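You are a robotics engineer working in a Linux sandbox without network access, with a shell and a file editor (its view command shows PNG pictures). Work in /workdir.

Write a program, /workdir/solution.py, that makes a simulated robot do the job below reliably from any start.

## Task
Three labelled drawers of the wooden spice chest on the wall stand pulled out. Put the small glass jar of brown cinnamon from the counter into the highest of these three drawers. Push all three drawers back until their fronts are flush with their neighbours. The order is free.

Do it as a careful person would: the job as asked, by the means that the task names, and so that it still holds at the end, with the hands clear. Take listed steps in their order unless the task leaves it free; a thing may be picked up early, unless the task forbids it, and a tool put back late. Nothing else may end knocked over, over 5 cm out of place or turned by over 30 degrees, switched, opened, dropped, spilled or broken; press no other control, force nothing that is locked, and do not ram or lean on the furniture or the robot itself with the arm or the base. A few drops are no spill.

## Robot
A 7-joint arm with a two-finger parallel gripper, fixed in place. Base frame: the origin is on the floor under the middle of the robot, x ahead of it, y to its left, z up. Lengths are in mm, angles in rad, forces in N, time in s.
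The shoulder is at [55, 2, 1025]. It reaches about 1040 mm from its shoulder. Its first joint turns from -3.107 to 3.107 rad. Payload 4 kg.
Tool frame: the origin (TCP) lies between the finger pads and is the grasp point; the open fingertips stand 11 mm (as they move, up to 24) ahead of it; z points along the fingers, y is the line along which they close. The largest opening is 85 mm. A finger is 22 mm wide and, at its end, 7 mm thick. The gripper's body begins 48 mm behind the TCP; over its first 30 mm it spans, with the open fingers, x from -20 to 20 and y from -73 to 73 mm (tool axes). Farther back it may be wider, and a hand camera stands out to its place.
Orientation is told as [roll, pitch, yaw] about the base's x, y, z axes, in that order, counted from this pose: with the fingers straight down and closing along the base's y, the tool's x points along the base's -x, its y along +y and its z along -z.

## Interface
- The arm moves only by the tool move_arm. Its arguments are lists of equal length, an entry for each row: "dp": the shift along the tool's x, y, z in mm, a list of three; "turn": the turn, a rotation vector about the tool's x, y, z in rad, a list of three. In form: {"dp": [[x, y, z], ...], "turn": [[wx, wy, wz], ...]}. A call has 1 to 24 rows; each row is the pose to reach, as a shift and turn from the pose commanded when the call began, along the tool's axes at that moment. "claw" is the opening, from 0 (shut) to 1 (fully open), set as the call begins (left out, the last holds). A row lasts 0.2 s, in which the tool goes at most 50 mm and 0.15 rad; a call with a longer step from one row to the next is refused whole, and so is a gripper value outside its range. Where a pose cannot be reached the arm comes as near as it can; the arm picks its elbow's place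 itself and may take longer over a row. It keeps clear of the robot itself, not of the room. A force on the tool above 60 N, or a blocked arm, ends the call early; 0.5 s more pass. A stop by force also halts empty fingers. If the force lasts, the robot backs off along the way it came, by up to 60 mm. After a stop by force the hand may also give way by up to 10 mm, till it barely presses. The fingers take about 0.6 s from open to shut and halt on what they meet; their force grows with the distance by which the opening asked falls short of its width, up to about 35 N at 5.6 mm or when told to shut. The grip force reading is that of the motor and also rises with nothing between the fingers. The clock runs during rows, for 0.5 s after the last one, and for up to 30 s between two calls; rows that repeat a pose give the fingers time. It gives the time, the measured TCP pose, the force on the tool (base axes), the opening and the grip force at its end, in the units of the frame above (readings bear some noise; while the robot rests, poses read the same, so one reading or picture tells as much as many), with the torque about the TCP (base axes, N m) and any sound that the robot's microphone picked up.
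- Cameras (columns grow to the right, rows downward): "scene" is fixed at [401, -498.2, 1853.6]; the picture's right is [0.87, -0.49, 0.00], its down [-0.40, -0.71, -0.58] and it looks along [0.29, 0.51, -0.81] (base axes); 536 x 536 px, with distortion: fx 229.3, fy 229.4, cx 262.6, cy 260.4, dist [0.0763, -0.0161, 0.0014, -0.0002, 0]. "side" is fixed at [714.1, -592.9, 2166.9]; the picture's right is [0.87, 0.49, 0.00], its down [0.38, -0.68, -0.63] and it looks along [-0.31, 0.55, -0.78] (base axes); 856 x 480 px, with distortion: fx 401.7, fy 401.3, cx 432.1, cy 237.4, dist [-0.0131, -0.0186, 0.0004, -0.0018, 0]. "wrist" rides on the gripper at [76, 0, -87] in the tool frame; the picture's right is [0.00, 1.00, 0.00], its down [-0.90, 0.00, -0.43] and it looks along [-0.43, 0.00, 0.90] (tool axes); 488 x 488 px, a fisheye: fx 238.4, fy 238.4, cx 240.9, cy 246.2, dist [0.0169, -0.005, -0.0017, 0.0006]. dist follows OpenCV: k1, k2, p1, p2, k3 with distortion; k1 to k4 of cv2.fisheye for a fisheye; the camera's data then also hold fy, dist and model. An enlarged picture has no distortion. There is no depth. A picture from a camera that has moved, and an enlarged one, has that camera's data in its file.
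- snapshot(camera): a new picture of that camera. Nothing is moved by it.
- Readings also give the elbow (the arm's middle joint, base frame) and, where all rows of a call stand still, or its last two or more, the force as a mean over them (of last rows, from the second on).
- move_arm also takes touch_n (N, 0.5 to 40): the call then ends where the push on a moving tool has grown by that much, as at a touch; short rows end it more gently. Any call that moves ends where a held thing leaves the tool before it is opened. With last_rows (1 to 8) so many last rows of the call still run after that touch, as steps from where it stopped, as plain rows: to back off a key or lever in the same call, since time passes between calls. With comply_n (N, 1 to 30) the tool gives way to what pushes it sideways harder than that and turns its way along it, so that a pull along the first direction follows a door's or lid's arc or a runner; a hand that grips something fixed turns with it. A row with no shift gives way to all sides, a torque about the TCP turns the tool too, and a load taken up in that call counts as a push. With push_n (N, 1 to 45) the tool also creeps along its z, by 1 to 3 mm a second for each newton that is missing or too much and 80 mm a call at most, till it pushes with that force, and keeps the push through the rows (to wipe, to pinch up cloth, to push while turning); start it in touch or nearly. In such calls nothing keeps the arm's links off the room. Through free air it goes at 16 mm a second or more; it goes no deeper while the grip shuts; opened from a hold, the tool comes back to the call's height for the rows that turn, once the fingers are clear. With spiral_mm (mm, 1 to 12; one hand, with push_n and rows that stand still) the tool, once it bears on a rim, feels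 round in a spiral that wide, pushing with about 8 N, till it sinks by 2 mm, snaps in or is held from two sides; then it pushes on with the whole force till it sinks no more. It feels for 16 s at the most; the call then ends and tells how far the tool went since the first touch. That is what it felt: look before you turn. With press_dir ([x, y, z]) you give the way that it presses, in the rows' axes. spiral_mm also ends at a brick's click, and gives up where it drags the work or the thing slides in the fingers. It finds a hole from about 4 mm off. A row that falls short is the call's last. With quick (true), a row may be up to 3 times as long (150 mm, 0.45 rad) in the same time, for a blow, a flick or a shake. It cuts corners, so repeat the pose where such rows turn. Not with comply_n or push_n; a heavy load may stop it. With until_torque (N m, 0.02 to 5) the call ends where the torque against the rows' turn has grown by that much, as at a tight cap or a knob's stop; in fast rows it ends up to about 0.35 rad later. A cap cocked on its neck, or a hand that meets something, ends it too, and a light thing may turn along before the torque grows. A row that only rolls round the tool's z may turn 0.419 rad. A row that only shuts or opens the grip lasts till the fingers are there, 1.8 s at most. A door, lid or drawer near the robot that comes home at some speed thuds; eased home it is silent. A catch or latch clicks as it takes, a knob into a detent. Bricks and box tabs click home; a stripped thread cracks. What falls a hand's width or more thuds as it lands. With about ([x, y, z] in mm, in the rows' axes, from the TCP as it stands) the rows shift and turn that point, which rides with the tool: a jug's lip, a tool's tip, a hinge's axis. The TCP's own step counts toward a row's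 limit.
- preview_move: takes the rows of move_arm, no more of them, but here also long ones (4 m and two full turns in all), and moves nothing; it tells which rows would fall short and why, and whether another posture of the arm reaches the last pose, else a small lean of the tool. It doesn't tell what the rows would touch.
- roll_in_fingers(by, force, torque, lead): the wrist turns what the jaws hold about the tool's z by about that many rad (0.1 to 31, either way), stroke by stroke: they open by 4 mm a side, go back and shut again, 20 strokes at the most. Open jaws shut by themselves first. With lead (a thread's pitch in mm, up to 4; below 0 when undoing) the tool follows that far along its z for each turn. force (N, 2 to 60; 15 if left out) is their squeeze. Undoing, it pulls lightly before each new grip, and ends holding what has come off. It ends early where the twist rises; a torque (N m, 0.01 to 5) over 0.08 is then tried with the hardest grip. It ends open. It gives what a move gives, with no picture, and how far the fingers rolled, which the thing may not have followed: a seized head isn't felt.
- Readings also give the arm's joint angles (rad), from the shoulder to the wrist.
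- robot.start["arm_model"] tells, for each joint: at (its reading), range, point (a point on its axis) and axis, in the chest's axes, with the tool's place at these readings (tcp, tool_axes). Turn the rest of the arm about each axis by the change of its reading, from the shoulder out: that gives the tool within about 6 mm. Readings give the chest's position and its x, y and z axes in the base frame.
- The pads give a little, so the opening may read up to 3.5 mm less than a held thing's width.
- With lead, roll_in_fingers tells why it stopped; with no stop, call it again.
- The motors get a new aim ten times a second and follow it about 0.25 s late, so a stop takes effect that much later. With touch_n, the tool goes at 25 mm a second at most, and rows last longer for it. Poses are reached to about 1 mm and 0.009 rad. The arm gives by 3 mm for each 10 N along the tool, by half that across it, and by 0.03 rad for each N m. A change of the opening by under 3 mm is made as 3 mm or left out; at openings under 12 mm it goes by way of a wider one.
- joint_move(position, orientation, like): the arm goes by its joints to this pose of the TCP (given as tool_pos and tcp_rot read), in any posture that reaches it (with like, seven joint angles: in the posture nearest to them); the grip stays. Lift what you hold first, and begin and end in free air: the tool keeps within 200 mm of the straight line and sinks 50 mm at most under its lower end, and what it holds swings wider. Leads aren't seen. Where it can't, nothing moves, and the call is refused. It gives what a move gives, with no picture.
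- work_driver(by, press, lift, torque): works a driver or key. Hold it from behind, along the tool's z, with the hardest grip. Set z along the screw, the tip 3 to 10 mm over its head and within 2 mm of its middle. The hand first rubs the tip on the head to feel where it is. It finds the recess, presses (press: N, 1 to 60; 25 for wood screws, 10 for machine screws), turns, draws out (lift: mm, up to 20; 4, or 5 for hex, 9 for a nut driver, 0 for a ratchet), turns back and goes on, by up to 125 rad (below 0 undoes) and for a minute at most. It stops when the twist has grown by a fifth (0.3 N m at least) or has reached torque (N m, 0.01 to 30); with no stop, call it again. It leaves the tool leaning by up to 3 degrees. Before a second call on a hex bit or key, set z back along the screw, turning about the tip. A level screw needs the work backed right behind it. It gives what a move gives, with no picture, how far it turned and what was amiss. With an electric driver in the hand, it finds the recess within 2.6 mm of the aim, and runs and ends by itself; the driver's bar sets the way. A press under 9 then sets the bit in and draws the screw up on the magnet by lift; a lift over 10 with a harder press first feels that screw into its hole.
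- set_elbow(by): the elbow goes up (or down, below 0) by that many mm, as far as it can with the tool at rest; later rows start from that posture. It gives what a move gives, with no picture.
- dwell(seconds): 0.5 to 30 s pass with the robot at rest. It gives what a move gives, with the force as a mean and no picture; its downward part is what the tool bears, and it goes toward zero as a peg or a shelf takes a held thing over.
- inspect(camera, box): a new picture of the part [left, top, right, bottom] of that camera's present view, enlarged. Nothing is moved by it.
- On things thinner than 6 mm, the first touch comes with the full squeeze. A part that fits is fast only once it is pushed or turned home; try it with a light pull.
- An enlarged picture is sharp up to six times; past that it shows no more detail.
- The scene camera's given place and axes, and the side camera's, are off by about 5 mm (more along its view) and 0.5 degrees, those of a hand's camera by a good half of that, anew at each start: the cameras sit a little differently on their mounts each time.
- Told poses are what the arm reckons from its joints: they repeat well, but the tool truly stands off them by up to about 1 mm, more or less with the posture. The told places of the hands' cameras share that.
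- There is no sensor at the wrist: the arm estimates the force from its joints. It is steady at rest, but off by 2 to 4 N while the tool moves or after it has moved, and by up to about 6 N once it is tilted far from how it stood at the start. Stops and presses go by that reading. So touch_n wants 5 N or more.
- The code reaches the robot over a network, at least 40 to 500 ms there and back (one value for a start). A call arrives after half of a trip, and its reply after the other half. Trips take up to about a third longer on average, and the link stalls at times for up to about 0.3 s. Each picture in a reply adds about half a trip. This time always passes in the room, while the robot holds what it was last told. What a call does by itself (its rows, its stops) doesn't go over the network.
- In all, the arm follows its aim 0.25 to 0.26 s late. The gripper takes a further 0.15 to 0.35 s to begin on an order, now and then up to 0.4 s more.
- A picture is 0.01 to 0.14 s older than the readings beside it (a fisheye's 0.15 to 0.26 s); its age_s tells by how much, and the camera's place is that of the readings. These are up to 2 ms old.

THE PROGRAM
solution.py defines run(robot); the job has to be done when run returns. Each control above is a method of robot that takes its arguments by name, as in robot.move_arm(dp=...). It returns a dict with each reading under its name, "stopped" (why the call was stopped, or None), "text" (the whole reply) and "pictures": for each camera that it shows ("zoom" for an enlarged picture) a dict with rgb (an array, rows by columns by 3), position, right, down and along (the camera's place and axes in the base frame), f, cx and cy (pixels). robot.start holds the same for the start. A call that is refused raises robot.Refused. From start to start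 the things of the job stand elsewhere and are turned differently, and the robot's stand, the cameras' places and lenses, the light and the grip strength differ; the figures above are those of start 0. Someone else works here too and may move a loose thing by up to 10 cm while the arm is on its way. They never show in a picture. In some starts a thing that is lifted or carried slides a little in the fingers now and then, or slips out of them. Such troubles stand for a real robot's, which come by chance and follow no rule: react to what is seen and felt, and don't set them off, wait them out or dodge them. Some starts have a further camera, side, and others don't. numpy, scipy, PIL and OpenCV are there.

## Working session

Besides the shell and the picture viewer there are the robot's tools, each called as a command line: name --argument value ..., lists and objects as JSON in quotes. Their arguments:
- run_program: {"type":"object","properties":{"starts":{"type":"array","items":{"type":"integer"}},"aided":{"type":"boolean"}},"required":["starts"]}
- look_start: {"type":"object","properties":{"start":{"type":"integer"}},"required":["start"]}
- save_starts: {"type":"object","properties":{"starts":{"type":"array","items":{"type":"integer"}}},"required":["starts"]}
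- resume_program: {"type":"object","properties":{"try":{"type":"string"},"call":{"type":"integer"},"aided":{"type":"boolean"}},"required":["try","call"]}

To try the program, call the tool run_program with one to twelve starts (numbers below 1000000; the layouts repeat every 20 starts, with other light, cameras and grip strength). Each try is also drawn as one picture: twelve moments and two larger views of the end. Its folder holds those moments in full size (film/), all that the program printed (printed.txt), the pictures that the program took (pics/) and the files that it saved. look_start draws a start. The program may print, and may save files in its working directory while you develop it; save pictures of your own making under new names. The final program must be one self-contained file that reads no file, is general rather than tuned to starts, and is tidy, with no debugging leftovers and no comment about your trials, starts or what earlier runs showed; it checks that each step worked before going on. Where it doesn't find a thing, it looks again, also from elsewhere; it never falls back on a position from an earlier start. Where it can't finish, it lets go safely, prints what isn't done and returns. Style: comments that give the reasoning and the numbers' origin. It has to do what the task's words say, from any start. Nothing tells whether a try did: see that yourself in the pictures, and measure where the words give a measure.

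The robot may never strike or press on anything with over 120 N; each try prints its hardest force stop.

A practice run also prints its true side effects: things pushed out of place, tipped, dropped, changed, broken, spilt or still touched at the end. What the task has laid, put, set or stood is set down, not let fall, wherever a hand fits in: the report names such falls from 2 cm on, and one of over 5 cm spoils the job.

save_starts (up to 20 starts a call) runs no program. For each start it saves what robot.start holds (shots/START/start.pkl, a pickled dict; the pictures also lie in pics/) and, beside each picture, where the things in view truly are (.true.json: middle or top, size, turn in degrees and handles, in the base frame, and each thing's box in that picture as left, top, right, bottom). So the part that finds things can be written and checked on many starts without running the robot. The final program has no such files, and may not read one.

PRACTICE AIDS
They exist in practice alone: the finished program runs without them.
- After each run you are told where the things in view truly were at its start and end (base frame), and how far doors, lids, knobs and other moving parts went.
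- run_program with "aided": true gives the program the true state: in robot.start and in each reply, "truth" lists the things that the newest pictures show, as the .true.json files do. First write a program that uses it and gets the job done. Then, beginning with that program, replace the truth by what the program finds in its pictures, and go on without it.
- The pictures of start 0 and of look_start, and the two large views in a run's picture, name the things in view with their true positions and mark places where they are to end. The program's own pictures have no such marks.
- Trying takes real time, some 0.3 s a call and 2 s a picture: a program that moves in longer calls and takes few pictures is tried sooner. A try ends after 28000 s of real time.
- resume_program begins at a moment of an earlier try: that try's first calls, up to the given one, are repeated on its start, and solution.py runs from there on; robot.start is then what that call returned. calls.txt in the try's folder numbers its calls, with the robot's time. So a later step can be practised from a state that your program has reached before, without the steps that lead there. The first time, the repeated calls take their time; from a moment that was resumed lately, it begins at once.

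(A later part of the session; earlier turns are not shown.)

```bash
        foot = chest.place(knob(drawer, chest.out[drawer]) + [FRONT_INNER + 66, 0, DRAWER_FLOOR])
        options = []
        for yaw, swing, lean, far in product(np.array([0, 7, -7, 14, -14]) * DEG, np.array([0, 20, -20]) * DEG,
                                             np.array([0, 10, 20]) * DEG, (40, 110)):
            poses = []
            # The foot passes 27 mm over the front, which is 93 mm high, in case the jar slides.
            for back, rise, share in ((far, 120, 1), (far * 0.7, 120, 1), (far * 0.4, 118, 1),
                                      (12, 112, 1), (8, 75, 0.7), (3, 40, 0.3), (0, 22, 0), (0, 0, 0)):
                R = aim(chest.pose[3] + yaw + swing * share, GRIP_TILT + lean * share)
                poses.append((foot - chest.inward * back + UP * rise + R @ JAR_AXIS * HANG, R))
            down = poses[-1][0]
            poses += [(down - R[:, 2] * 45 + UP * 10, R),
                      (down - R[:, 2] * 75 + UP * 10 - chest.inward * 50, R)]
            options.append((4 * abs(yaw) + abs(swing) + 2 * lean, poses))
        return foot, options

    def stand_in(self, drawer):
        chest, move = self.chest, self.move
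        foot, options = self.ways_in(drawer)
        poses = move.go_to_best(options, chest.room(), -2, hand_balls(2 * JAR_RADIUS),
                                chest.room(hollow=drawer))
        if not poses:
            raise Trouble('found no way into the drawer')
        slide = max(self.slide(), 0)
        way = [(pos + R @ JAR_AXIS * slide, R) for pos, R in poses[:7]]
        move.line(way[:4], 12)
        try:
            move.line(way[4:], 5, touch_n=10)
            if not self.lower_onto(foot[2]):
                move.line(way[::-1], 12)
                raise Trouble('the jar does not go down into the drawer')
        except Slipped:
            pass  # it was over the drawer already; the look below tells where it is
        move.grip(2 * JAR_RADIUS + 18)  # as wide as the drawer's sides allow
        higher = UP * max(move.pos[2] - poses[7][0][2], 0)
        move.line([(pos + higher, R) for pos, R in poses[8:]], 12)
        for _ in range(3):
            if find_lid(self.true_view(), foot + UP * JAR_HEIGHT, UP, 75, (0.88, 1.25)):
                return
            move.shift(UP * 20)
        raise Trouble('did not see the jar standing in the drawer')

    def let_go(self):
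        """Stand a held jar back where it came from; rather keep it than let it fall."""
        move = self.move
        try:
            if move.holding and self.go_over(self.jar_place) and self.lower_onto(COUNTER_HEIGHT):
                move.grip(OPEN)
                self.rise()
        except (Trouble, Slipped, self.robot.Refused):
            print('The jar could not be stood back on the counter.')


def run(robot):
    job = Job(robot)
    try:
        job.work()
    except (Trouble, robot.Refused) as trouble:
        job.let_go()
        print(f'Stopped: {trouble}. Not done: {"; ".join(job.to_do)}.')
    else:
        print('The jar stands in the highest drawer, and the three drawers are flush.')
E
cat > wrap.py <<'E'


# ======== development wrapper
import pickle, time, traceback, functools
np.set_printoptions(precision=1, suppress=True, linewidth=220)
_L = []; _REC = []; _T = {}
def _log(*a): _L.append(' '.join(str(x) for x in a))
def _trace(cls, name, show=lambda self, a, r: r):
    f = getattr(cls, name)
    @functools.wraps(f)
    def g(self, *a, **k):
        t = time.process_time()
        r = f(self, *a, **k)
        _log(name, show(self, a, r), f'[{time.process_time() - t:.1f}]')
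        return r
    setattr(cls, name, g)
def _chest(self, a, r):
    s = f'pose {self.pose[:3]} {self.pose[3] / DEG:.1f} mount {self.mount} out {({d: round(float(o), 1) for d, o in self.out.items()})} seen {list(self.seen.values())}'
    if 'o' in _T: s += f' ERR {(self.pose[:3] - _T["o"]) @ turn_z(self.pose[3])}'
    return s
_trace(Chest, 'add_look', _chest)
_trace(Job, 'locate_chest', lambda s, a, r: _chest(s.chest, a, r))
_trace(Mover, 'route', lambda s, a, r: (None if r is None else len(r), round(float(np.linalg.norm(a[0] - s.q)), 1)))
_trace(Mover, 'travel')
_trace(Mover, 'go_to_best', lambda s, a, r: r and (r[0][1][:, 2], round(float(s.gap(a[1])))))
for _n in ('see_jar', 'lid_in_hand', 'come_down', 'pick_up', 'lower_onto', 'stand_in', 'push', 'survey'): _trace(Job, _n)
class _Robot:
    def __init__(self, r): self.r = r; self.start = r.start; self.Refused = r.Refused; self.note(r.start)
    def note(self, rep):
        for o in rep.get('truth', []):
            if o['name'] == 'cinnamon drawer':
                _T.setdefault('o', np.array(o['handles'][0]) - unit(np.array(o['axis'])) * o['now']); _T['d'] = o['now']
            if o['name'] == 'cinnamon jar': _T['j'] = (o['centre'], o['tilt'])
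    def __getattr__(self, n):
        def f(**k):
            try: rep = getattr(self.r, n)(**k)
            except self.Refused as e: _log('  REFUSED', n, e); raise
            self.note(rep)
            if n == 'snapshot':
                _REC.append(dict(pic=rep['pictures'][k['camera']], line=len(_L), truth=rep.get('truth')))
                _log('  snap', len(_REC) - 1, _T.get('j', ''), _T.get('d', ''))
            else:
                _log('  ', n, rep['time'], np.array(rep['tool_pos']), 'F', np.array(rep['contact_force']), 'w', rep['grip_width'], (rep['stopped'] or '')[:90], rep.get('heard', ''), 'q', np.round(rep['joint angles'], 2).tolist())
            return rep
        return f
_run = run
def run(robot):
    try: _run(_Robot(robot))
    except Exception: print(traceback.format_exc()[-900:])
    finally:
        open('log.txt', 'w').write('\n'.join(_L)); pickle.dump(_REC, open('pics.pkl', 'wb'))
E
cat > t_coarse2.py <<'E'
from util import *
exec(open('main.py').read())
np.set_printoptions(precision=1,suppress=True,linewidth=200)
import time
E_=[]
for i in range(40):
    s,seen=load_start(i); R,o=chest_frame(seen); h=np.arctan2(R[1,0],R[0,0]); arm=Arm(s); row=[]
    c,r=arm.balls(np.array(s['joint angles']),hand_balls(85))
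    for cams in (['scene'],['scene','side']):
        t=time.time(); p=find_chest([View(s['pictures'][c_]) for c_ in cams],c[0],r)
        row+=list(np.r_[((to_base(p,CASE_MIDDLE)-o-R@CASE_MIDDLE)@R)[:2],(p[3]-h)/DEG]) if p is not None else [np.nan]*3
    E_.append(row)
    if not np.abs(row).max()<22: print(i,np.array(row))
print(np.quantile(E_,[0,.1,.5,.9,1],axis=0),time.time()-t)
E
python t_coarse2.py
```

```text
5 [-15.8  24.9  -4.    0.    8.6  -0.6]
13 [-44.   -1.1   1.4 -17.7  -5.9   4. ]
18 [-34.  -15.1   1.4  -8.   -9.6   0.6]
23 [ 45.6 -30.6   9.8   2.   -8.8   0.2]
31 [-22.    2.   -0.3  -5.9  -2.    1.9]
34 [22.  11.5  0.  10.   4.3 -0.4]
38 [-26.   -7.6   0.6 -12.    0.1  -1.4]
[[-44.  -30.6  -4.  -17.7  -9.6  -1.4]
 [-20.4 -13.8  -0.9 -10.2  -6.2  -0.6]
 [ -2.   -1.2   0.6  -3.    0.8   0.2]
 [  8.2  11.1   1.7   6.4   7.6   0.9]
 [ 45.6  24.9   9.8  13.7  12.    4. ]] 0.35295820236206055
```

```bash
cd /workdir && ls && ls dev && wc -l dev/main.py && sed -n 1,330p dev/main.py
```

```text
dev
pics
runs
shots
solution.py
start0
a.png
arm.py
b.png
c.png
col.py
d.png
dbg.png
f1.txt
f2.txt
fake.py
k1.py
m1.py
m2.py
m3.py
m4.py
m5.py
main.py
obs.pkl
p_aided.py
p_motion.py
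rec.pkl
s7.png
sc.png
scenes0.png
scenes1.png
scenes2.png
scenes3.png
t1.py
t_ba.py
t_blob.py
t_coarse.py
t_coarse2.py
t_dims.py
t_knob.py
t_knob2.py
t_lid.py
t_path.py
util.py
v1.py
wrap.py
1050 dev/main.py
"""Put the cinnamon jar into the highest open drawer and push the three open drawers shut.

The fixed cameras place the chest roughly. The wrist camera then measures it by its knobs,
which also tells which drawers stand out and how that camera sits on its mount. The two lower
drawers are shut first, to make room for the arm. The jar is then taken from the counter and
stood in the highest drawer, which is shut last. Lengths are in mm, angles in rad, forces in N.
"""
import copy
from itertools import product

import cv2
import numpy as np
from scipy.optimize import least_squares
from scipy.spatial.transform import Rotation as Rot

UP = np.array([0.0, 0.0, 1.0])
DEG = np.pi / 180

# The furniture, as measured in calibrated pictures. Chest axes: the origin is the middle of the
# top left knob when its drawer is shut; x goes into the wall, y to the left, z up.
COLUMN, ROW = 150.0, 108.0
DRAWERS = list(product(range(4), range(3)))  # (column, row), counted from the top left
KNOB_HEIGHT, KNOB_RADIUS, KNOB_FACE = 1296.0, 13.0, -5.0
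CASE_LOW, CASE_HIGH = np.array([19.0, -526, -266]), np.array([193.0, 77, 73])
CASE_MIDDLE = np.array([0, -1.5 * COLUMN, -ROW])
TRAVEL = 125.0  # a drawer's whole stroke
FRONT_OUTER, FRONT_INNER, FRONT_TOP, FRONT_BOTTOM = 21.0, 33.0, 60.0, -42.0
SIDE_OUTER, SIDE_INNER, SIDE_TOP, DRAWER_FLOOR = 70.0, 61.0, 42.0, -33.0
COUNTER_HEIGHT, COUNTER_EDGE = 867.0, -600.0  # it runs along x, to the right of the chest
CLUTTER = 150.0  # what stands on the counter is lower than this, but for the mixer by the wall
MIXER = [(-200, -1500, -1300), (200, -645, -96)]

# The jar, measured likewise and by the fingers.
JAR_HEIGHT, JAR_RADIUS, LID_RADIUS = 84.0, 25.0, 21.1
LID_HEIGHT = COUNTER_HEIGHT + JAR_HEIGHT

# The arm cannot point straight down at the height of the top drawer, and a flatter hand would
# meet the drawer's front, so the jar is held at 45 degrees. The grip is just deep enough for
# the pads to bear on the glass under the lid, which keeps the hand high in the drawer.
GRIP_TILT, GRIP_DEPTH = 45 * DEG, 18.0
JAR_AXIS = np.array([np.sin(GRIP_TILT), 0, -np.cos(GRIP_TILT)])  # in tool axes
HANG = JAR_HEIGHT - GRIP_DEPTH  # from the TCP down to the jar's foot
OPEN = 76.0  # 13 mm a side round the jar, and no wider, for the sake of its neighbours
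EMPTY = 30.0  # an opening under this is narrower than any part of the jar
FLUSH = 3.0  # about twice the error with which a knob's depth is measured

# The robot, from its description and its pictures. Links: (from joint, to joint, share of the
# way, radius). Gripper and camera: (x, y, z, radius) in tool axes. Boxes: mast, head, stand.
CAMERA = np.array([76.0, 0, -87])
FINGERS_DOWN = np.diag([-1.0, 1.0, -1.0])
LINK_BALLS = ([(1, 3, t, 60) for t in np.linspace(0.35, 1, 7)]
              + [(3, 5, t, 58) for t in np.linspace(0.14, 1, 7)]
              + [(5, 6, t, 46) for t in (0.25, 0.5, 0.75, 1)])
BODY_BALLS = [(0, 0, -160, 41), (0, 0, -128, 41), (0, 22, -92, 24), (0, -22, -92, 24),
              (0, 0, -65, 23), (81, 0, -102, 24), (55, 0, -118, 16), (-44, 0, -100, 20),
              (-44, 0, -114, 20), (58, 30, -155, 27), (58, 0, -155, 27), (58, -30, -155, 27)]
OWN_BOXES = [[(-80, 140, 700), (-25, 198, 1520)], [(-95, 60, 1495), (56, 270, 1610)],
             [(-80, -150, 0), (160, 200, 900)]]


class Trouble(Exception):
    """A step could not be done; the text says why."""


class Slipped(Exception):
    """The jar has left the fingers before they were opened."""


# ---------------------------------------------------------------- geometry

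def unit(v):
    return v / np.linalg.norm(v, axis=-1, keepdims=True)


def ramp(value, none, full):
    return np.clip((value - none) / (full - none), 0, 1)


def circle(n):
    angle = np.arange(n) * 2 * np.pi / n
    return np.c_[np.cos(angle), np.sin(angle)]


def grid(*values):
    """All combinations of the values, with the coordinates along the last axis."""
    return np.stack(np.meshgrid(*values, indexing='ij'), -1).astype(float)


def level(heading):
    return np.array([np.cos(heading), np.sin(heading), 0.0])


def turn_z(angle):
    return Rot.from_rotvec(UP * angle).as_matrix()


def to_base(pose, points):
    """Points in chest axes, for a chest at pose (x, y, z, heading)."""
    return pose[:3] + points @ turn_z(pose[3]).T


def aim(heading, tilt):
    """Tool axes: fingers `tilt` off straight down toward `heading`, closing level, camera on top."""
    z = level(heading) * np.sin(tilt) - UP * np.cos(tilt)
    y = level(heading - np.pi / 2)
    return np.stack([np.cross(y, z), y, z], 1)


def between(a, b, step_mm, step_rad):
    """Poses along the straight way from pose a (left out) to pose b."""
    turn = Rot.from_matrix(a[1].T @ b[1]).as_rotvec()
    n = int(max(np.linalg.norm(b[0] - a[0]) / step_mm, np.linalg.norm(turn) / step_rad)) + 1
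    return [(a[0] + (b[0] - a[0]) * k / n, a[1] @ Rot.from_rotvec(turn * k / n).as_matrix())
            for k in range(1, n + 1)]


def box_distance(points, boxes):
    """Signed distance from each point to the nearest of the boxes [low corner, high corner]."""
    best = np.full(points.shape[:-1], np.inf)
    x, y, z = np.moveaxis(points, -1, 0).astype(np.float32, order='C')
    for low, high in np.asarray(boxes, np.float32):
        d = [np.maximum(low[k] - v, v - high[k]) for k, v in enumerate((x, y, z))]
        outside = np.sqrt(sum(np.maximum(v, 0) ** 2 for v in d))
        inside = np.minimum(np.maximum(np.maximum(d[0], d[1]), d[2]), 0)
        best = np.minimum(best, outside + inside)
    return best


def hand_balls(opening, tips=True, jar=False):
    """Balls that cover the hand; without the tips where those are meant to touch."""
    finger = [(opening / 2 + 10, -32, 18), (opening / 4 + 36, -54, 20), (opening / 8 + 46, -76, 21)]
    if tips:
        finger += [(opening / 2 + 5, 12, 14), (opening / 2 + 7, -8, 14)]
    balls = BODY_BALLS + [(0, side * y, z, r) for side in (1, -1) for y, z, r in finger]
    if jar:
        balls += [(*(-JAR_AXIS * down), JAR_RADIUS + 4) for down in (0, HANG - 40, HANG - 14)]
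    return np.array(balls, float)


# ---------------------------------------------------------------- moving

class Arm:
    """Kinematics from robot.start["arm_model"]; the methods work on many postures at once."""

    def __init__(self, start):
        model = start['arm_model']
        self.at = np.array(model['at'])
        self.range = np.array(model['range'])
        self.point = np.array(model['point']) + start['chest position']
        self.axis = unit(np.array(model['axis']))
        self.tcp = np.array(model['tcp']) + start['chest position']
        self.tool = Rot.from_matrix(np.array(model['tool_axes']).T).as_matrix()
        self.shoulder = np.array([*self.point[0, :2], self.point[1, 2]])
        self.upper, self.fore, self.hand = (
            np.linalg.norm(a - b) for a, b in
            [self.point[[1, 3]], self.point[[3, 5]], (self.point[5], self.tcp)])

    def forward(self, q):
        """Joint points, joint axes, TCP and tool axes."""
        q = np.atleast_2d(q) - self.at
        R, shift = np.tile(np.eye(3), (len(q), 1, 1)), np.zeros((len(q), 3))
        points, axes = [], []
        for point, axis, angle in zip(self.point, self.axis, q.T[:, :, None, None]):
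            points.append(R @ point + shift)
            axes.append(R @ axis)
            K = np.cross(np.eye(3), axis)
            R = R @ (np.eye(3) + np.sin(angle) * K + (1 - np.cos(angle)) * (K @ K))
            shift = points[-1] - R @ point
        return np.stack(points, 1), np.stack(axes, 1), R @ self.tcp + shift, R @ self.tool

    def follow(self, q, pos, R):
        """The least change of the joints that reaches a pose, which is how move_arm goes."""
        q = np.array(q, float)
        for _ in range(6):
            points, axes, tcp, tool = self.forward(q)
            miss = np.c_[(pos - tcp) / self.hand,
                         Rot.from_matrix(R @ tool.transpose(0, 2, 1)).as_rotvec()]
            reached = np.abs(miss).max(1) < 1e-3
            if reached.all():
                break
            J = np.concatenate([np.cross(axes, tcp[:, None] - points) / self.hand, axes], 2)
            step = (J @ np.linalg.solve(J.transpose(0, 2, 1) @ J + 1e-4 * np.eye(6),
                                        miss[..., None]))[..., 0]
            q += step / np.maximum(1, np.abs(step).max(1, keepdims=True) / 0.4)
        return q, reached

    def postures(self, pos, R):
        """First guesses for a pose: the elbow all round its circle, shoulder and wrist both ways."""
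        to_wrist = pos - R[:, 2] * self.hand - self.shoulder
        span = np.linalg.norm(to_wrist)
        along = (self.upper ** 2 - self.fore ** 2 + span ** 2) / (2 * span)
        if abs(along) >= self.upper:
            return np.zeros((0, 7))
        n = to_wrist / span
        side = unit(np.cross(UP, n) + 1e-6)
        upper = along * n + np.sqrt(self.upper ** 2 - along ** 2) * (
            circle(24) @ [np.cross(n, side), side])
        found = []
        for flip in (1, -1):
            q1 = np.arctan2(flip * upper[:, 1], flip * upper[:, 0])
            q2 = flip * np.arccos(upper[:, 2] / self.upper)
            turned = Rot.from_euler('ZY', np.c_[q1, q2])
            fore = unit(turned.inv().apply(to_wrist - upper))
            q3, q4 = -np.arctan2(fore[:, 1], fore[:, 0]), np.arccos(fore[:, 2])
            turned = turned * Rot.from_euler('ZY', np.c_[-q3, q4])
            M = turned.inv().as_matrix() @ R @ np.diag([-1.0, -1.0, 1.0])
            for bend in (1, -1):
                q5 = -np.arctan2(bend * M[:, 1, 2], bend * M[:, 0, 2])
                q6 = bend * np.arccos(np.clip(M[:, 2, 2], -1, 1))
                q7 = -np.arctan2(bend * M[:, 2, 1], -bend * M[:, 2, 0])
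                found.append(np.c_[q1, q2, q3, q4, q5, q6, q7])
        q = np.concatenate(found)
        return q[self.slack(q) > 0.05]

    def slack(self, q):
        """How far the nearest joint is from its end."""
        return np.minimum(q - self.range[:, 0], self.range[:, 1] - q).min(-1)

    def balls(self, q, hand):
        """Centres and radii of balls that cover the links and, after them, the hand."""
        points, _, tcp, tool = self.forward(q)
        centres = [points[:, a] * (1 - t) + points[:, b] * t for a, b, t, _ in LINK_BALLS]
        in_hand = tcp[:, None] + hand[:, :3] @ tool.transpose(0, 2, 1)
        return (np.concatenate([np.stack(centres, 1), in_hand], 1),
                np.r_[[ball[3] for ball in LINK_BALLS], hand[:, 3]])

    def gaps(self, q, hand, room):
        """Where the balls are, and how far each is from the room and the robot's own body."""
        centres, radii = self.balls(q, hand)
        return centres, np.minimum(room(centres), box_distance(centres, OWN_BOXES)) - radii


class Mover:
    """Plans and makes the moves, since the robot does not keep clear of the room by itself.

    A `room` is a function that gives the distance of points to the furniture.
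    """

    def __init__(self, robot):
        self.robot, self.arm = robot, Arm(robot.start)
        self.random = np.random.default_rng(0)
        self.holding = False
        self.note(robot.start)

    def note(self, reply):
        self.q = np.array(reply['joint angles'])
        self.pos = np.array(reply['tool_pos'])
        self.axes = Rot.from_euler('xyz', reply['tcp_rot']).as_matrix() @ FINGERS_DOWN
        self.opening = reply['grip_width']
        self.stopped = reply['stopped']
        if self.holding and self.opening < EMPTY:
            self.holding = False
            raise Slipped

    def hand(self):
        return hand_balls(self.opening, jar=self.holding)

    def gap(self, room):
        return self.arm.gaps(self.q, self.hand(), room)[1].min()

    def rate(self, options, hand, room, least, from_here=False):
        """Rank ways to do a piece of work. Options are (cost, poses), all with as many poses.

        Each is followed through from every first posture. Those that keep `least` clear come
        back as (posture, poses): first the cheap and near ones with room and joint travel to spare.
        """
        seeds = [self.q[None] if from_here else self.arm.postures(*poses[0]) for _, poses in options]
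        which = np.repeat(np.arange(len(options)), [len(s) for s in seeds])
        q, first = np.concatenate(seeds), None
        gap = link_gap = slack = np.full(len(q), np.inf)
        for k in range(len(options[0][1])):
            if not len(q):
                return []
            pos, R = (np.array([poses[k][part] for _, poses in options])[which] for part in (0, 1))
            q, reached = self.arm.follow(q, pos, R)
            first = q if first is None else first
            gaps = self.arm.gaps(q, hand, room)[1]
            gap = np.minimum(gap, gaps.min(1))
            link_gap = np.minimum(link_gap, gaps[:, :len(LINK_BALLS)].min(1))
            slack = np.minimum(slack, self.arm.slack(q))
            keep = reached & (gap > least) & (slack > 0.1)
            q, first, which, gap, link_gap, slack = (
                v[keep] for v in (q, first, which, gap, link_gap, slack))
        cost = (np.array([c for c, _ in options])[which]
                + 0.25 * np.linalg.norm(first - self.q, axis=1)
                - 0.6 * np.sqrt(np.clip(gap + 3, 0, 35))
                - np.minimum(link_gap, 50) / 25 - 4 * np.minimum(slack, 0.5))
        return [(first[i], options[which[i]][1]) for i in np.argsort(cost)]

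    def route(self, goal, room):
        """A short, clear way in joint space: two via postures, improved by random search."""
        hand = self.hand()
        end_centres, end_gaps = self.arm.gaps(np.array([self.q, goal]), hand, room)
        length = np.linalg.norm(goal - self.q)

        def judge(vias, samples):
            ends = [np.tile(q, (len(vias), 1, 1)) for q in (self.q, goal)]
            knots = np.concatenate([ends[0], vias, ends[1]], 1)
            q = np.linspace(knots[:, :-1], knots[:, 1:], samples, axis=2).reshape(-1, 7)
            centres, gaps = self.arm.gaps(q, hand, room)
            # 18 mm are asked for; less near an end of the way that is itself tighter.
            away = np.linalg.norm(centres[:, None] - end_centres, axis=-1)
            wanted = np.minimum((end_gaps - 3 + 0.1 * away).min(1), 18)
            short = np.maximum(wanted - gaps, 0).reshape(len(vias), -1).max(1)
            tight = (ramp(gaps.min(1), 35, 0) ** 2).reshape(len(vias), -1).mean(1)
            cost = (np.linalg.norm(np.diff(knots, axis=1), axis=2).sum(1)
                    + 0.5 * short + 3 * (short > 0) + 8 * tight)
            if self.holding:  # carry the jar upright
                lean = 1 - (self.arm.forward(q)[3] @ JAR_AXIS)[:, 2]
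                cost += 20 * lean.reshape(len(vias), -1).max(1)
            return cost, short

        few = 4 + int(np.abs(goal - self.q).max() / 0.25)
        best = np.linspace(self.q, goal, 4)[None, 1:3]
        (cost,), (short,) = judge(best, 5 * few)
        if short == 0 and cost < length + 1.5:
            return [goal]
        for spread in (0.6, 0.4, 0.3, 0.2, 0.15, 0.1, 0.05) * 4:
            noise = self.random.normal(0, spread, (60, 3, 7)) * (self.random.random((60, 1, 7)) < 0.6)
            vias = np.clip(best + noise[:, :1] + 0.5 * noise[:, 1:],
                           self.arm.range[:, 0] + 0.1, self.arm.range[:, 1] - 0.1)
            # Coarse samples could skip a corner, so they only shortlist for fine ones.
            vias = vias[np.argsort(judge(vias, few)[0])[:4]]
            costs, shorts = judge(vias, 5 * few)
            k = np.argmin(costs)
            if costs[k] < cost:
                best, cost, short = vias[k:k + 1], costs[k], shorts[k]
        return [*best[0], goal] if short == 0 else None

    def travel(self, way, room):
```

```bash
cd /workdir && sed -n 330,700p dev/main.py
```

```text
    def travel(self, way, room):
        """Follow a route; False where the arm's posture leaves it, so that it is planned anew."""
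        for knot in way:
            # Short steps keep joint_move, which picks its own way, close to the planned one.
            for q in np.linspace(self.q, knot, int(np.abs(knot - self.q).max() / 0.7) + 2)[1:]:
                poses = list(zip(*self.arm.forward(np.linspace(self.q, q, 9)[1:])[2:]))
                pos, R = poses[-1]
                try:
                    self.note(self.robot.joint_move(
                        position=pos.tolist(), like=q.tolist(),
                        orientation=Rot.from_matrix(R @ FINGERS_DOWN).as_euler('xyz').tolist()))
                except self.robot.Refused:
                    least = min(self.gap(room) - 3, 10)
                    if not self.rate([(0, poses)], self.hand(), room, least, from_here=True):
                        return False
                    self.line(poses, 40)
                if self.stopped:
                    self.rest()
                    raise Trouble('the arm was stopped on a way that should have been free')
                if np.abs(self.q - q).max() > 0.2:
                    return False
        return True

    def go_to_best(self, options, room, least, work_hand=None, work_room=None):
        """Go through `room` to the first pose of the best option within reach; give its poses."""
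        ranked = self.rate(options, self.hand() if work_hand is None else work_hand,
                           work_room or room, least)
        tried = []
        for q, poses in ranked:
            if (any(np.abs(q - other).max() < 0.35 for other in tried)
                    or self.arm.gaps(q, self.hand(), room)[1].min() < least):
                continue
            for _ in range(3):
                way = self.route(q, room)
                if not way:
                    break
                if self.travel(way, room):
                    return poses
            tried.append(q)
            if len(tried) == 8:
                break
        return None

    def line(self, poses, step=20, **how):
        """Straight moves through the poses, `step` mm a row; False if stopped on the way."""
        rows, last = [], (self.pos, self.axes)
        for pose in poses:
            rows += between(last, pose, step, max(step / 300, 0.02))
            last = pose
        for k in range(0, len(rows), 24):
            part = rows[k:k + 24]
            self.note(self.robot.move_arm(
                dp=[(self.axes.T @ (pos - self.pos)).tolist() for pos, _ in part],
                turn=[Rot.from_matrix(self.axes.T @ R).as_rotvec().tolist() for _, R in part], **how))
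            if self.stopped:
                return False
        return True

    def shift(self, by, step=20, **how):
        return self.line([(self.pos + by, self.axes)], step, **how)

    def rest(self):
        self.note(self.robot.dwell(seconds=0.5))

    def grip(self, opening):
        self.holding = False
        self.note(self.robot.move_arm(dp=[[0, 0, 0]], turn=[[0, 0, 0]], claw=opening / 85))


# ---------------------------------------------------------------- seeing

class View:
    """A picture with its camera. Colours are logarithms, so that exposure drops out of ratios."""

    def __init__(self, picture):
        self.camera = picture
        self.position = np.array(picture['position'])
        self.axes = np.array([picture['right'], picture['down'], picture['along']])
        smooth = cv2.GaussianBlur(picture['rgb'].astype(np.float32), (0, 0), 0.7)
        self.colours = np.moveaxis(np.log(smooth + 6), -1, 0)

    def mounted(self, error):
        """The same picture from a camera that is shifted (mm) and turned (degrees) on its mount."""
        view = copy.copy(self)
        view.position = self.position + error[:3] @ self.axes
        view.axes = Rot.from_rotvec(error[3:] * DEG).as_matrix().T @ self.axes
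        return view

    def project(self, points):
        """Pixels of points; those that the lens does not see land far outside the picture."""
        camera = self.camera
        x, y, z = np.moveaxis((points - self.position) @ self.axes.T, -1, 0)
        side, k = np.hypot(x, y) + 1e-9, camera.get('dist', np.zeros(5))
        angle = np.arctan2(side, z)
        if camera.get('model') == 'fisheye':
            widest, out = 1.03, angle * np.polyval([*k[::-1], 1], angle ** 2)
        else:  # the tangential terms come to less than a pixel
            widest, slope = 1.15, np.tan(np.minimum(angle, 1.15))
            out = slope * np.polyval([k[4], k[1], k[0], 1], slope ** 2)
        out = np.where(angle < widest, out, 10) / side
        return np.stack([camera['cx'] + camera['f'] * out * x,
                         camera['cy'] + camera.get('fy', camera['f']) * out * y], -1)

    def sample(self, image, points, outside=np.nan):
        pixels = self.project(points).astype(np.float32)
        return cv2.remap(image, pixels.reshape(-1, *pixels.shape[-2:]), None, cv2.INTER_LINEAR,
                         borderValue=outside).reshape(points.shape[:-1])

    def wood(self):
        """+1 on the chest's dark brown, -1 elsewhere.

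        Against the picture's median, which is wall and floor, the wood is darker by 0.4 to 0.9,
        with red over green and green over blue by about 0.25. The rug is redder than that and
        the cupboards are more orange. Closing fills in the knobs and labels.
        """
        r, g, b = self.colours - np.median(self.colours, (1, 2), keepdims=True)
        share = (ramp(g, -0.15, -0.4) * ramp(r - g, 0.02, 0.12)
                 * ramp(r - g, 0.62, 0.48) * ramp(g - b, 0.65, 0.48))
        kernel = cv2.getStructuringElement(cv2.MORPH_ELLIPSE, (7, 7))
        return 2 * cv2.morphologyEx(share, cv2.MORPH_CLOSE, kernel) - 1

    def gold(self):
        """About 0.5 on the lid, 0.2 on bare pine, 0.1 on the counter, less on red and brown."""
        r, g, b = self.colours
        return g - b - 0.7 * np.maximum(r - g, 0)


def trace_disc(image, centre, radius):
    """Fit a circle to a bright disc's edge: x, y, radius, and the misfit as a share of it."""
    ways = circle(32)
    for _ in range(2):
        steps = radius * np.linspace(0.55, 1.45, 37)
        spokes = (centre + ways[:, None] * steps[:, None]).astype(np.float32)
        along = cv2.remap(image, spokes, None, cv2.INTER_LINEAR)
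        fall = np.nan_to_num(along[:, :-4] - along[:, 4:])
        steepest = fall.max(1)
        weight = np.maximum(fall - 0.6 * steepest[:, None], 0) + 1e-9
        edge = ways * (weight @ steps[2:-2] / weight.sum(1))[:, None]
        trust = ramp(steepest, 0, abs(np.median(steepest)) + 1e-9)
        x, y, radius = least_squares(
            lambda v: trust * (np.linalg.norm(edge - v[:2], axis=1) - v[2]), [0, 0, radius],
            loss='cauchy', f_scale=0.05 * radius).x
        centre, radius = centre + [x, y], max(radius, 1)
    misfit = np.abs(np.linalg.norm(edge - [x, y], axis=1) - radius)
    return *centre, radius, np.quantile(misfit, 0.65) / radius


def find_discs(image, radii, contrast):
    """Round patches that are brighter than most of their rim, the strongest first."""
    scores = []
    for radius in radii:
        inner, outer = (
            np.sort([np.roll(image, shift, (0, 1)) for shift in np.rint(circle(16) * r).astype(int)], 0)
            for r in (0.65 * radius, 1.3 * radius + 1))
        scores.append(np.nan_to_num(np.minimum(inner[1], image) - outer[8:13].mean(0)))
    score, size = np.max(scores, 0), radii[np.argmax(scores, 0)]
    y, x = np.nonzero((score > contrast) & (score == cv2.dilate(score, np.ones((11, 11)))))
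    discs = np.reshape([trace_disc(image, np.array([x[i], y[i]]), size[y[i], x[i]])
                        for i in np.argsort(-score[y, x])], (-1, 4))
    return discs[discs[:, 3] < 0.12]  # the end of a label misses a circle by more


def find_lid(view, near, axis, reach, sizes):
    """The lid as a gold disc on the plane through `near` across `axis`, or None.

    Gives its centre on that plane and its size there against the true one, which is
    under 1 where it lies beyond the plane.
    """
    cell = LID_RADIUS / 14
    across = unit(np.cross(axis, view.axes[0]))
    plane = np.array([across, np.cross(axis, across)])
    steps = np.arange(-reach, reach, cell)
    flat = view.sample(view.gold(), near + grid(steps, steps) @ plane)
    for x, y, radius, _ in find_discs(flat, 14 * np.geomspace(*sizes, 5), 0.16):
        if sizes[0] < radius / 14 < sizes[1]:
            return near + (np.array([y, x]) * cell - reach) @ plane, radius / 14
    return None


def find_gold(view, points, valid):
    """Those of a level 4 mm grid of points where a patch of gold shows, the strongest first.

    From afar the lid may mirror the window and lose its round shape, but some gold is left.
    """
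    flat = np.where(valid, view.sample(view.gold(), points), np.nan)
    if np.isnan(flat).all():
        return []
    gold = cv2.GaussianBlur(np.nan_to_num(flat - np.nanmedian(flat)), (0, 0), 1.5)
    peak = (gold > 0.2) & (gold == cv2.dilate(gold, np.ones((21, 21))))
    return points[peak][np.argsort(-gold[peak])]


def find_chest(views, centres, radii):
    """A rough pose of the chest from its outline in fixed cameras, or None.

    The balls (centres, radii) cover the arm, which hides what is behind it.
    """
    maps = [view.wood() for view in views]
    for view, wood in zip(views, maps):
        for centre, radius in zip(centres, radii):
            size = view.camera['f'] * radius / max((centre - view.position) @ view.axes[2], 100)
            cv2.circle(wood, view.project(centre).astype(int).tolist(), int(size) + 1, 0, -1)

    # In the floor plan, the chest is a rectangle over which there is wood at each of its heights.
    steps = np.arange(-1100, 1101, 10)
    heights = KNOB_HEIGHT + np.linspace(CASE_LOW[2] + 12, CASE_HIGH[2] - 8, 8)
    points = np.moveaxis(grid(steps, steps, heights), 2, 0)
    plan = np.mean([view.sample(wood, points, 0) for view, wood in zip(views, maps)], (0, 1))
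    patch, best = grid(*[np.arange(-340, 341, 10)] * 2), (-1, None, None)
    for heading in np.arange(0, 180, 3) * DEG:
        inside = (np.abs(patch @ turn_z(heading)[:2, :2]) < (CASE_HIGH - CASE_LOW)[:2] / 2).all(-1)
        cover = cv2.filter2D(plan, -1, inside / inside.sum(), borderType=cv2.BORDER_CONSTANT)
        if cover.max() > best[0]:
            best = cover.max(), steps[list(np.unravel_index(cover.argmax(), cover.shape))], heading
    cover, middle, heading = best
    if cover < 0.3:
        return None
    if level(heading)[:2] @ middle < 0:  # the drawers face the robot
        heading -= np.pi

    # Then shift and turn the case till its outline holds the most wood and the least else.
    centre = (CASE_LOW + CASE_HIGH) * [0.5, 0.5, 0]
    corners = np.linspace(CASE_LOW, CASE_HIGH, 3)
    corners = grid(corners[::2, 0], corners[:, 1], corners[::2, 2]).reshape(-1, 3) - centre

    def held(pose):
        total = 0
        for view, wood in zip(views, maps):
            outline = cv2.convexHull((view.project(to_base(pose, corners)) * 8).astype(np.int32))
            inside = cv2.fillConvexPoly(np.zeros(wood.shape, np.uint8), outline, 1, shift=3)
            mm_a_pixel = np.linalg.norm([*middle, KNOB_HEIGHT] - view.position) / view.camera['f']
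            total += wood[inside > 0].sum() * mm_a_pixel ** 2
        return total

    pose = np.array([*middle, KNOB_HEIGHT, heading])
    nudges = grid([0, -1, 1], [0, -1, 1], [0], [0, -1 / 400, 1 / 400]).reshape(-1, 4)
    for size in np.repeat([16, 8, 4, 2], 4):
        pose = max(pose + size * nudges, key=held)
    return np.r_[to_base(pose, -centre), pose[3]]


def knob(drawer, out):
    """A drawer's knob in chest axes, for one or many distances `out`."""
    return np.stack(np.broadcast_arrays(-out, -COLUMN * drawer[0], -ROW * drawer[1]), -1)


def match(view, discs, knobs, play):
    """How well (0 to 1) the best disc fits each knob, given `play` in knob radii; and which."""
    size = (KNOB_RADIUS * view.camera['f'] / np.linalg.norm(knobs - view.position, axis=-1))[..., None]
    off = np.linalg.norm(view.project(knobs)[..., None, :] - discs[:, :2], axis=-1) / size
    cost = (off / play) ** 2 + (np.log(discs[:, 2] / size) / 0.12) ** 2 + (discs[:, 3] / 0.1) ** 2
    return np.exp(-cost.min(-1) / 2), cost.argmin(-1)


class Chest:
    """Where the chest hangs and how far its drawers are out, fitted to all looks at it so far."""

    def __init__(self, pose):
        self.pose = pose
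        self.mount = np.zeros(6)  # the wrist camera's mounting error
        self.surveyed = False  # once it is, only the drawers in `out` are taken to move
        self.out = {}
        self.looks = []
        self.since = dict.fromkeys(DRAWERS, 0)  # the first look since a drawer was last touched
        self.seen = dict.fromkeys(DRAWERS, 0)  # how many of those show its knob

    @property
    def inward(self):
        return level(self.pose[3])

    def place(self, points):
        return to_base(self.pose, np.asarray(points))

    def local(self, points):
        return (points - self.pose[:3]) @ turn_z(self.pose[3])

    def touched(self, drawer):
        self.since[drawer], self.seen[drawer] = len(self.looks), 0

    def add_look(self, view):
        # White stands out from wood in blue, the more so against red; 4.5 to 22 px are knobs
        # from 700 to 140 mm away. The fingers fill the rows under 300.
        r, _, b = view.colours[:, :300]
        discs = find_discs(1.6 * b - r, np.geomspace(4.5, 22, 9), 0.3)
        if len(discs) and (self.looks or self.lock_on(view, discs)):
            self.looks.append((view, discs))
            for play in (0.7, 0.35):
                self.adjust(self.pair_up(play))

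    def lock_on(self, view, discs):
        """Bring the rough pose onto the grid of knobs; less than half a column off, it is unique."""
        shut = np.array([knob(drawer, 0) for drawer in DRAWERS])
        shifts = grid(np.arange(-60, 61, 5), np.arange(-65, 66, 5), [0]).reshape(-1, 1, 3)
        best = 3.5  # of the nine shut knobs, this many must fit at least
        found = None
        for turn in np.arange(-10, 11, 2) * DEG:
            knobs = self.place((shut - CASE_MIDDLE) @ turn_z(turn).T + CASE_MIDDLE + shifts)
            fit = match(view, discs, knobs, 0.7)[0].sum(1)
            if fit.max() > best:
                best, found = fit.max(), np.r_[knobs[fit.argmax(), 0], self.pose[3] + turn]
        if found is not None:
            self.pose = found
        return found is not None

    def pair_up(self, play):
        """Slide each knob along its runner to where the looks show it: (look, drawer, pixel)."""
        pairs = []
        for drawer in DRAWERS:
            looks = range(self.since[drawer], len(self.looks))
            free = drawer in self.out or not self.surveyed
            outs = np.arange(0, TRAVEL + 10, 2) if free else np.zeros(1)
            fits = [match(self.looks[i][0].mounted(self.mount), self.looks[i][1],
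                          self.place(knob(drawer, outs)), play) for i in looks]
            total = sum(fit for fit, _ in fits)
            k = np.argmax(total)
            if not self.surveyed and (outs[k] < 15 or total[k] < total[0] + 0.3):
                self.out.pop(drawer, None)
                k = 0
            elif free and total[k] > 0.2:
                self.out[drawer] = outs[k]
            found = [(i, drawer, self.looks[i][1][which[k], :2])
                     for i, (fit, which) in zip(looks, fits) if fit[k] > 0.2]
            self.seen[drawer] = len(found)
            pairs += found
        return pairs

    def adjust(self, pairs):
        """Fit the pose, the camera's mount and the drawers together.

        Knobs are found to half a pixel. The mount is held to its stated play of some 4 mm and
        0.3 degrees, and the height to 2 mm.
        """
        loose = [drawer for drawer in self.out if self.seen[drawer]]
        by_look = {}
        for i, drawer, pixel in pairs:
            by_look.setdefault(i, []).append((drawer, pixel))

        def misses(v):
            out = dict(zip(loose, v[10:]))
            parts = [v[4:7] / 4, v[7:10] / 0.3, (v[2:3] - KNOB_HEIGHT) / 2]
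            for i, found in by_look.items():
                knobs = to_base(v, np.array([knob(drawer, out.get(drawer, 0)) for drawer, _ in found]))
                pixels = self.looks[i][0].mounted(v[4:10]).project(knobs)
                parts.append((pixels - [pixel for _, pixel in found]).ravel() / 0.5)
            return np.concatenate(parts)

        v = least_squares(misses, np.r_[self.pose, self.mount, [self.out[d] for d in loose]],
                          loss='soft_l1', x_scale='jac').x
        self.pose, self.mount = v[:4], v[4:10]
        self.out.update(zip(loose, v[10:]))

    def room(self, without=None, hollow=None, clutter=CLUTTER):
        """The room as boxes: `without` a drawer that is pushed, `hollow` one that is reached into."""
        # Before the survey any drawer may be right out, and the pose may be 20 mm off.
        doubt = 0 if self.surveyed else 20
        low, high = CASE_LOW - 6 - doubt, CASE_HIGH + 4 + doubt
        face = KNOB_FACE if self.surveyed else KNOB_FACE - TRAVEL - doubt
        wall = [(CASE_HIGH[0] - 40, -2000, -2000), (900, 2000, 2000)]  # with its picture and door frame
        boxes = [wall, MIXER, [(FRONT_OUTER if hollow else face, *low[1:]), high]]
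        for drawer, out in self.out.items():
            if drawer == without or not self.surveyed:
                continue
            parts = [[(KNOB_FACE, -SIDE_OUTER, FRONT_BOTTOM), (170, SIDE_OUTER, FRONT_TOP)]]
            if drawer == hollow:
                parts = [[(FRONT_OUTER, -SIDE_OUTER, FRONT_BOTTOM), (FRONT_INNER, SIDE_OUTER, FRONT_TOP)],
                         [(KNOB_FACE, -SIDE_OUTER, FRONT_BOTTOM), (FRONT_OUTER, SIDE_OUTER, KNOB_RADIUS)],
                         [(FRONT_OUTER, SIDE_INNER, FRONT_BOTTOM), (170, SIDE_OUTER, SIDE_TOP)],
                         [(FRONT_OUTER, -SIDE_OUTER, FRONT_BOTTOM), (170, -SIDE_INNER, SIDE_TOP)]]
            boxes += list(knob(drawer, out) + parts)
        return lambda points: np.minimum(box_distance(self.local(points), boxes),
                                         points[..., 2] - COUNTER_HEIGHT - clutter)
```

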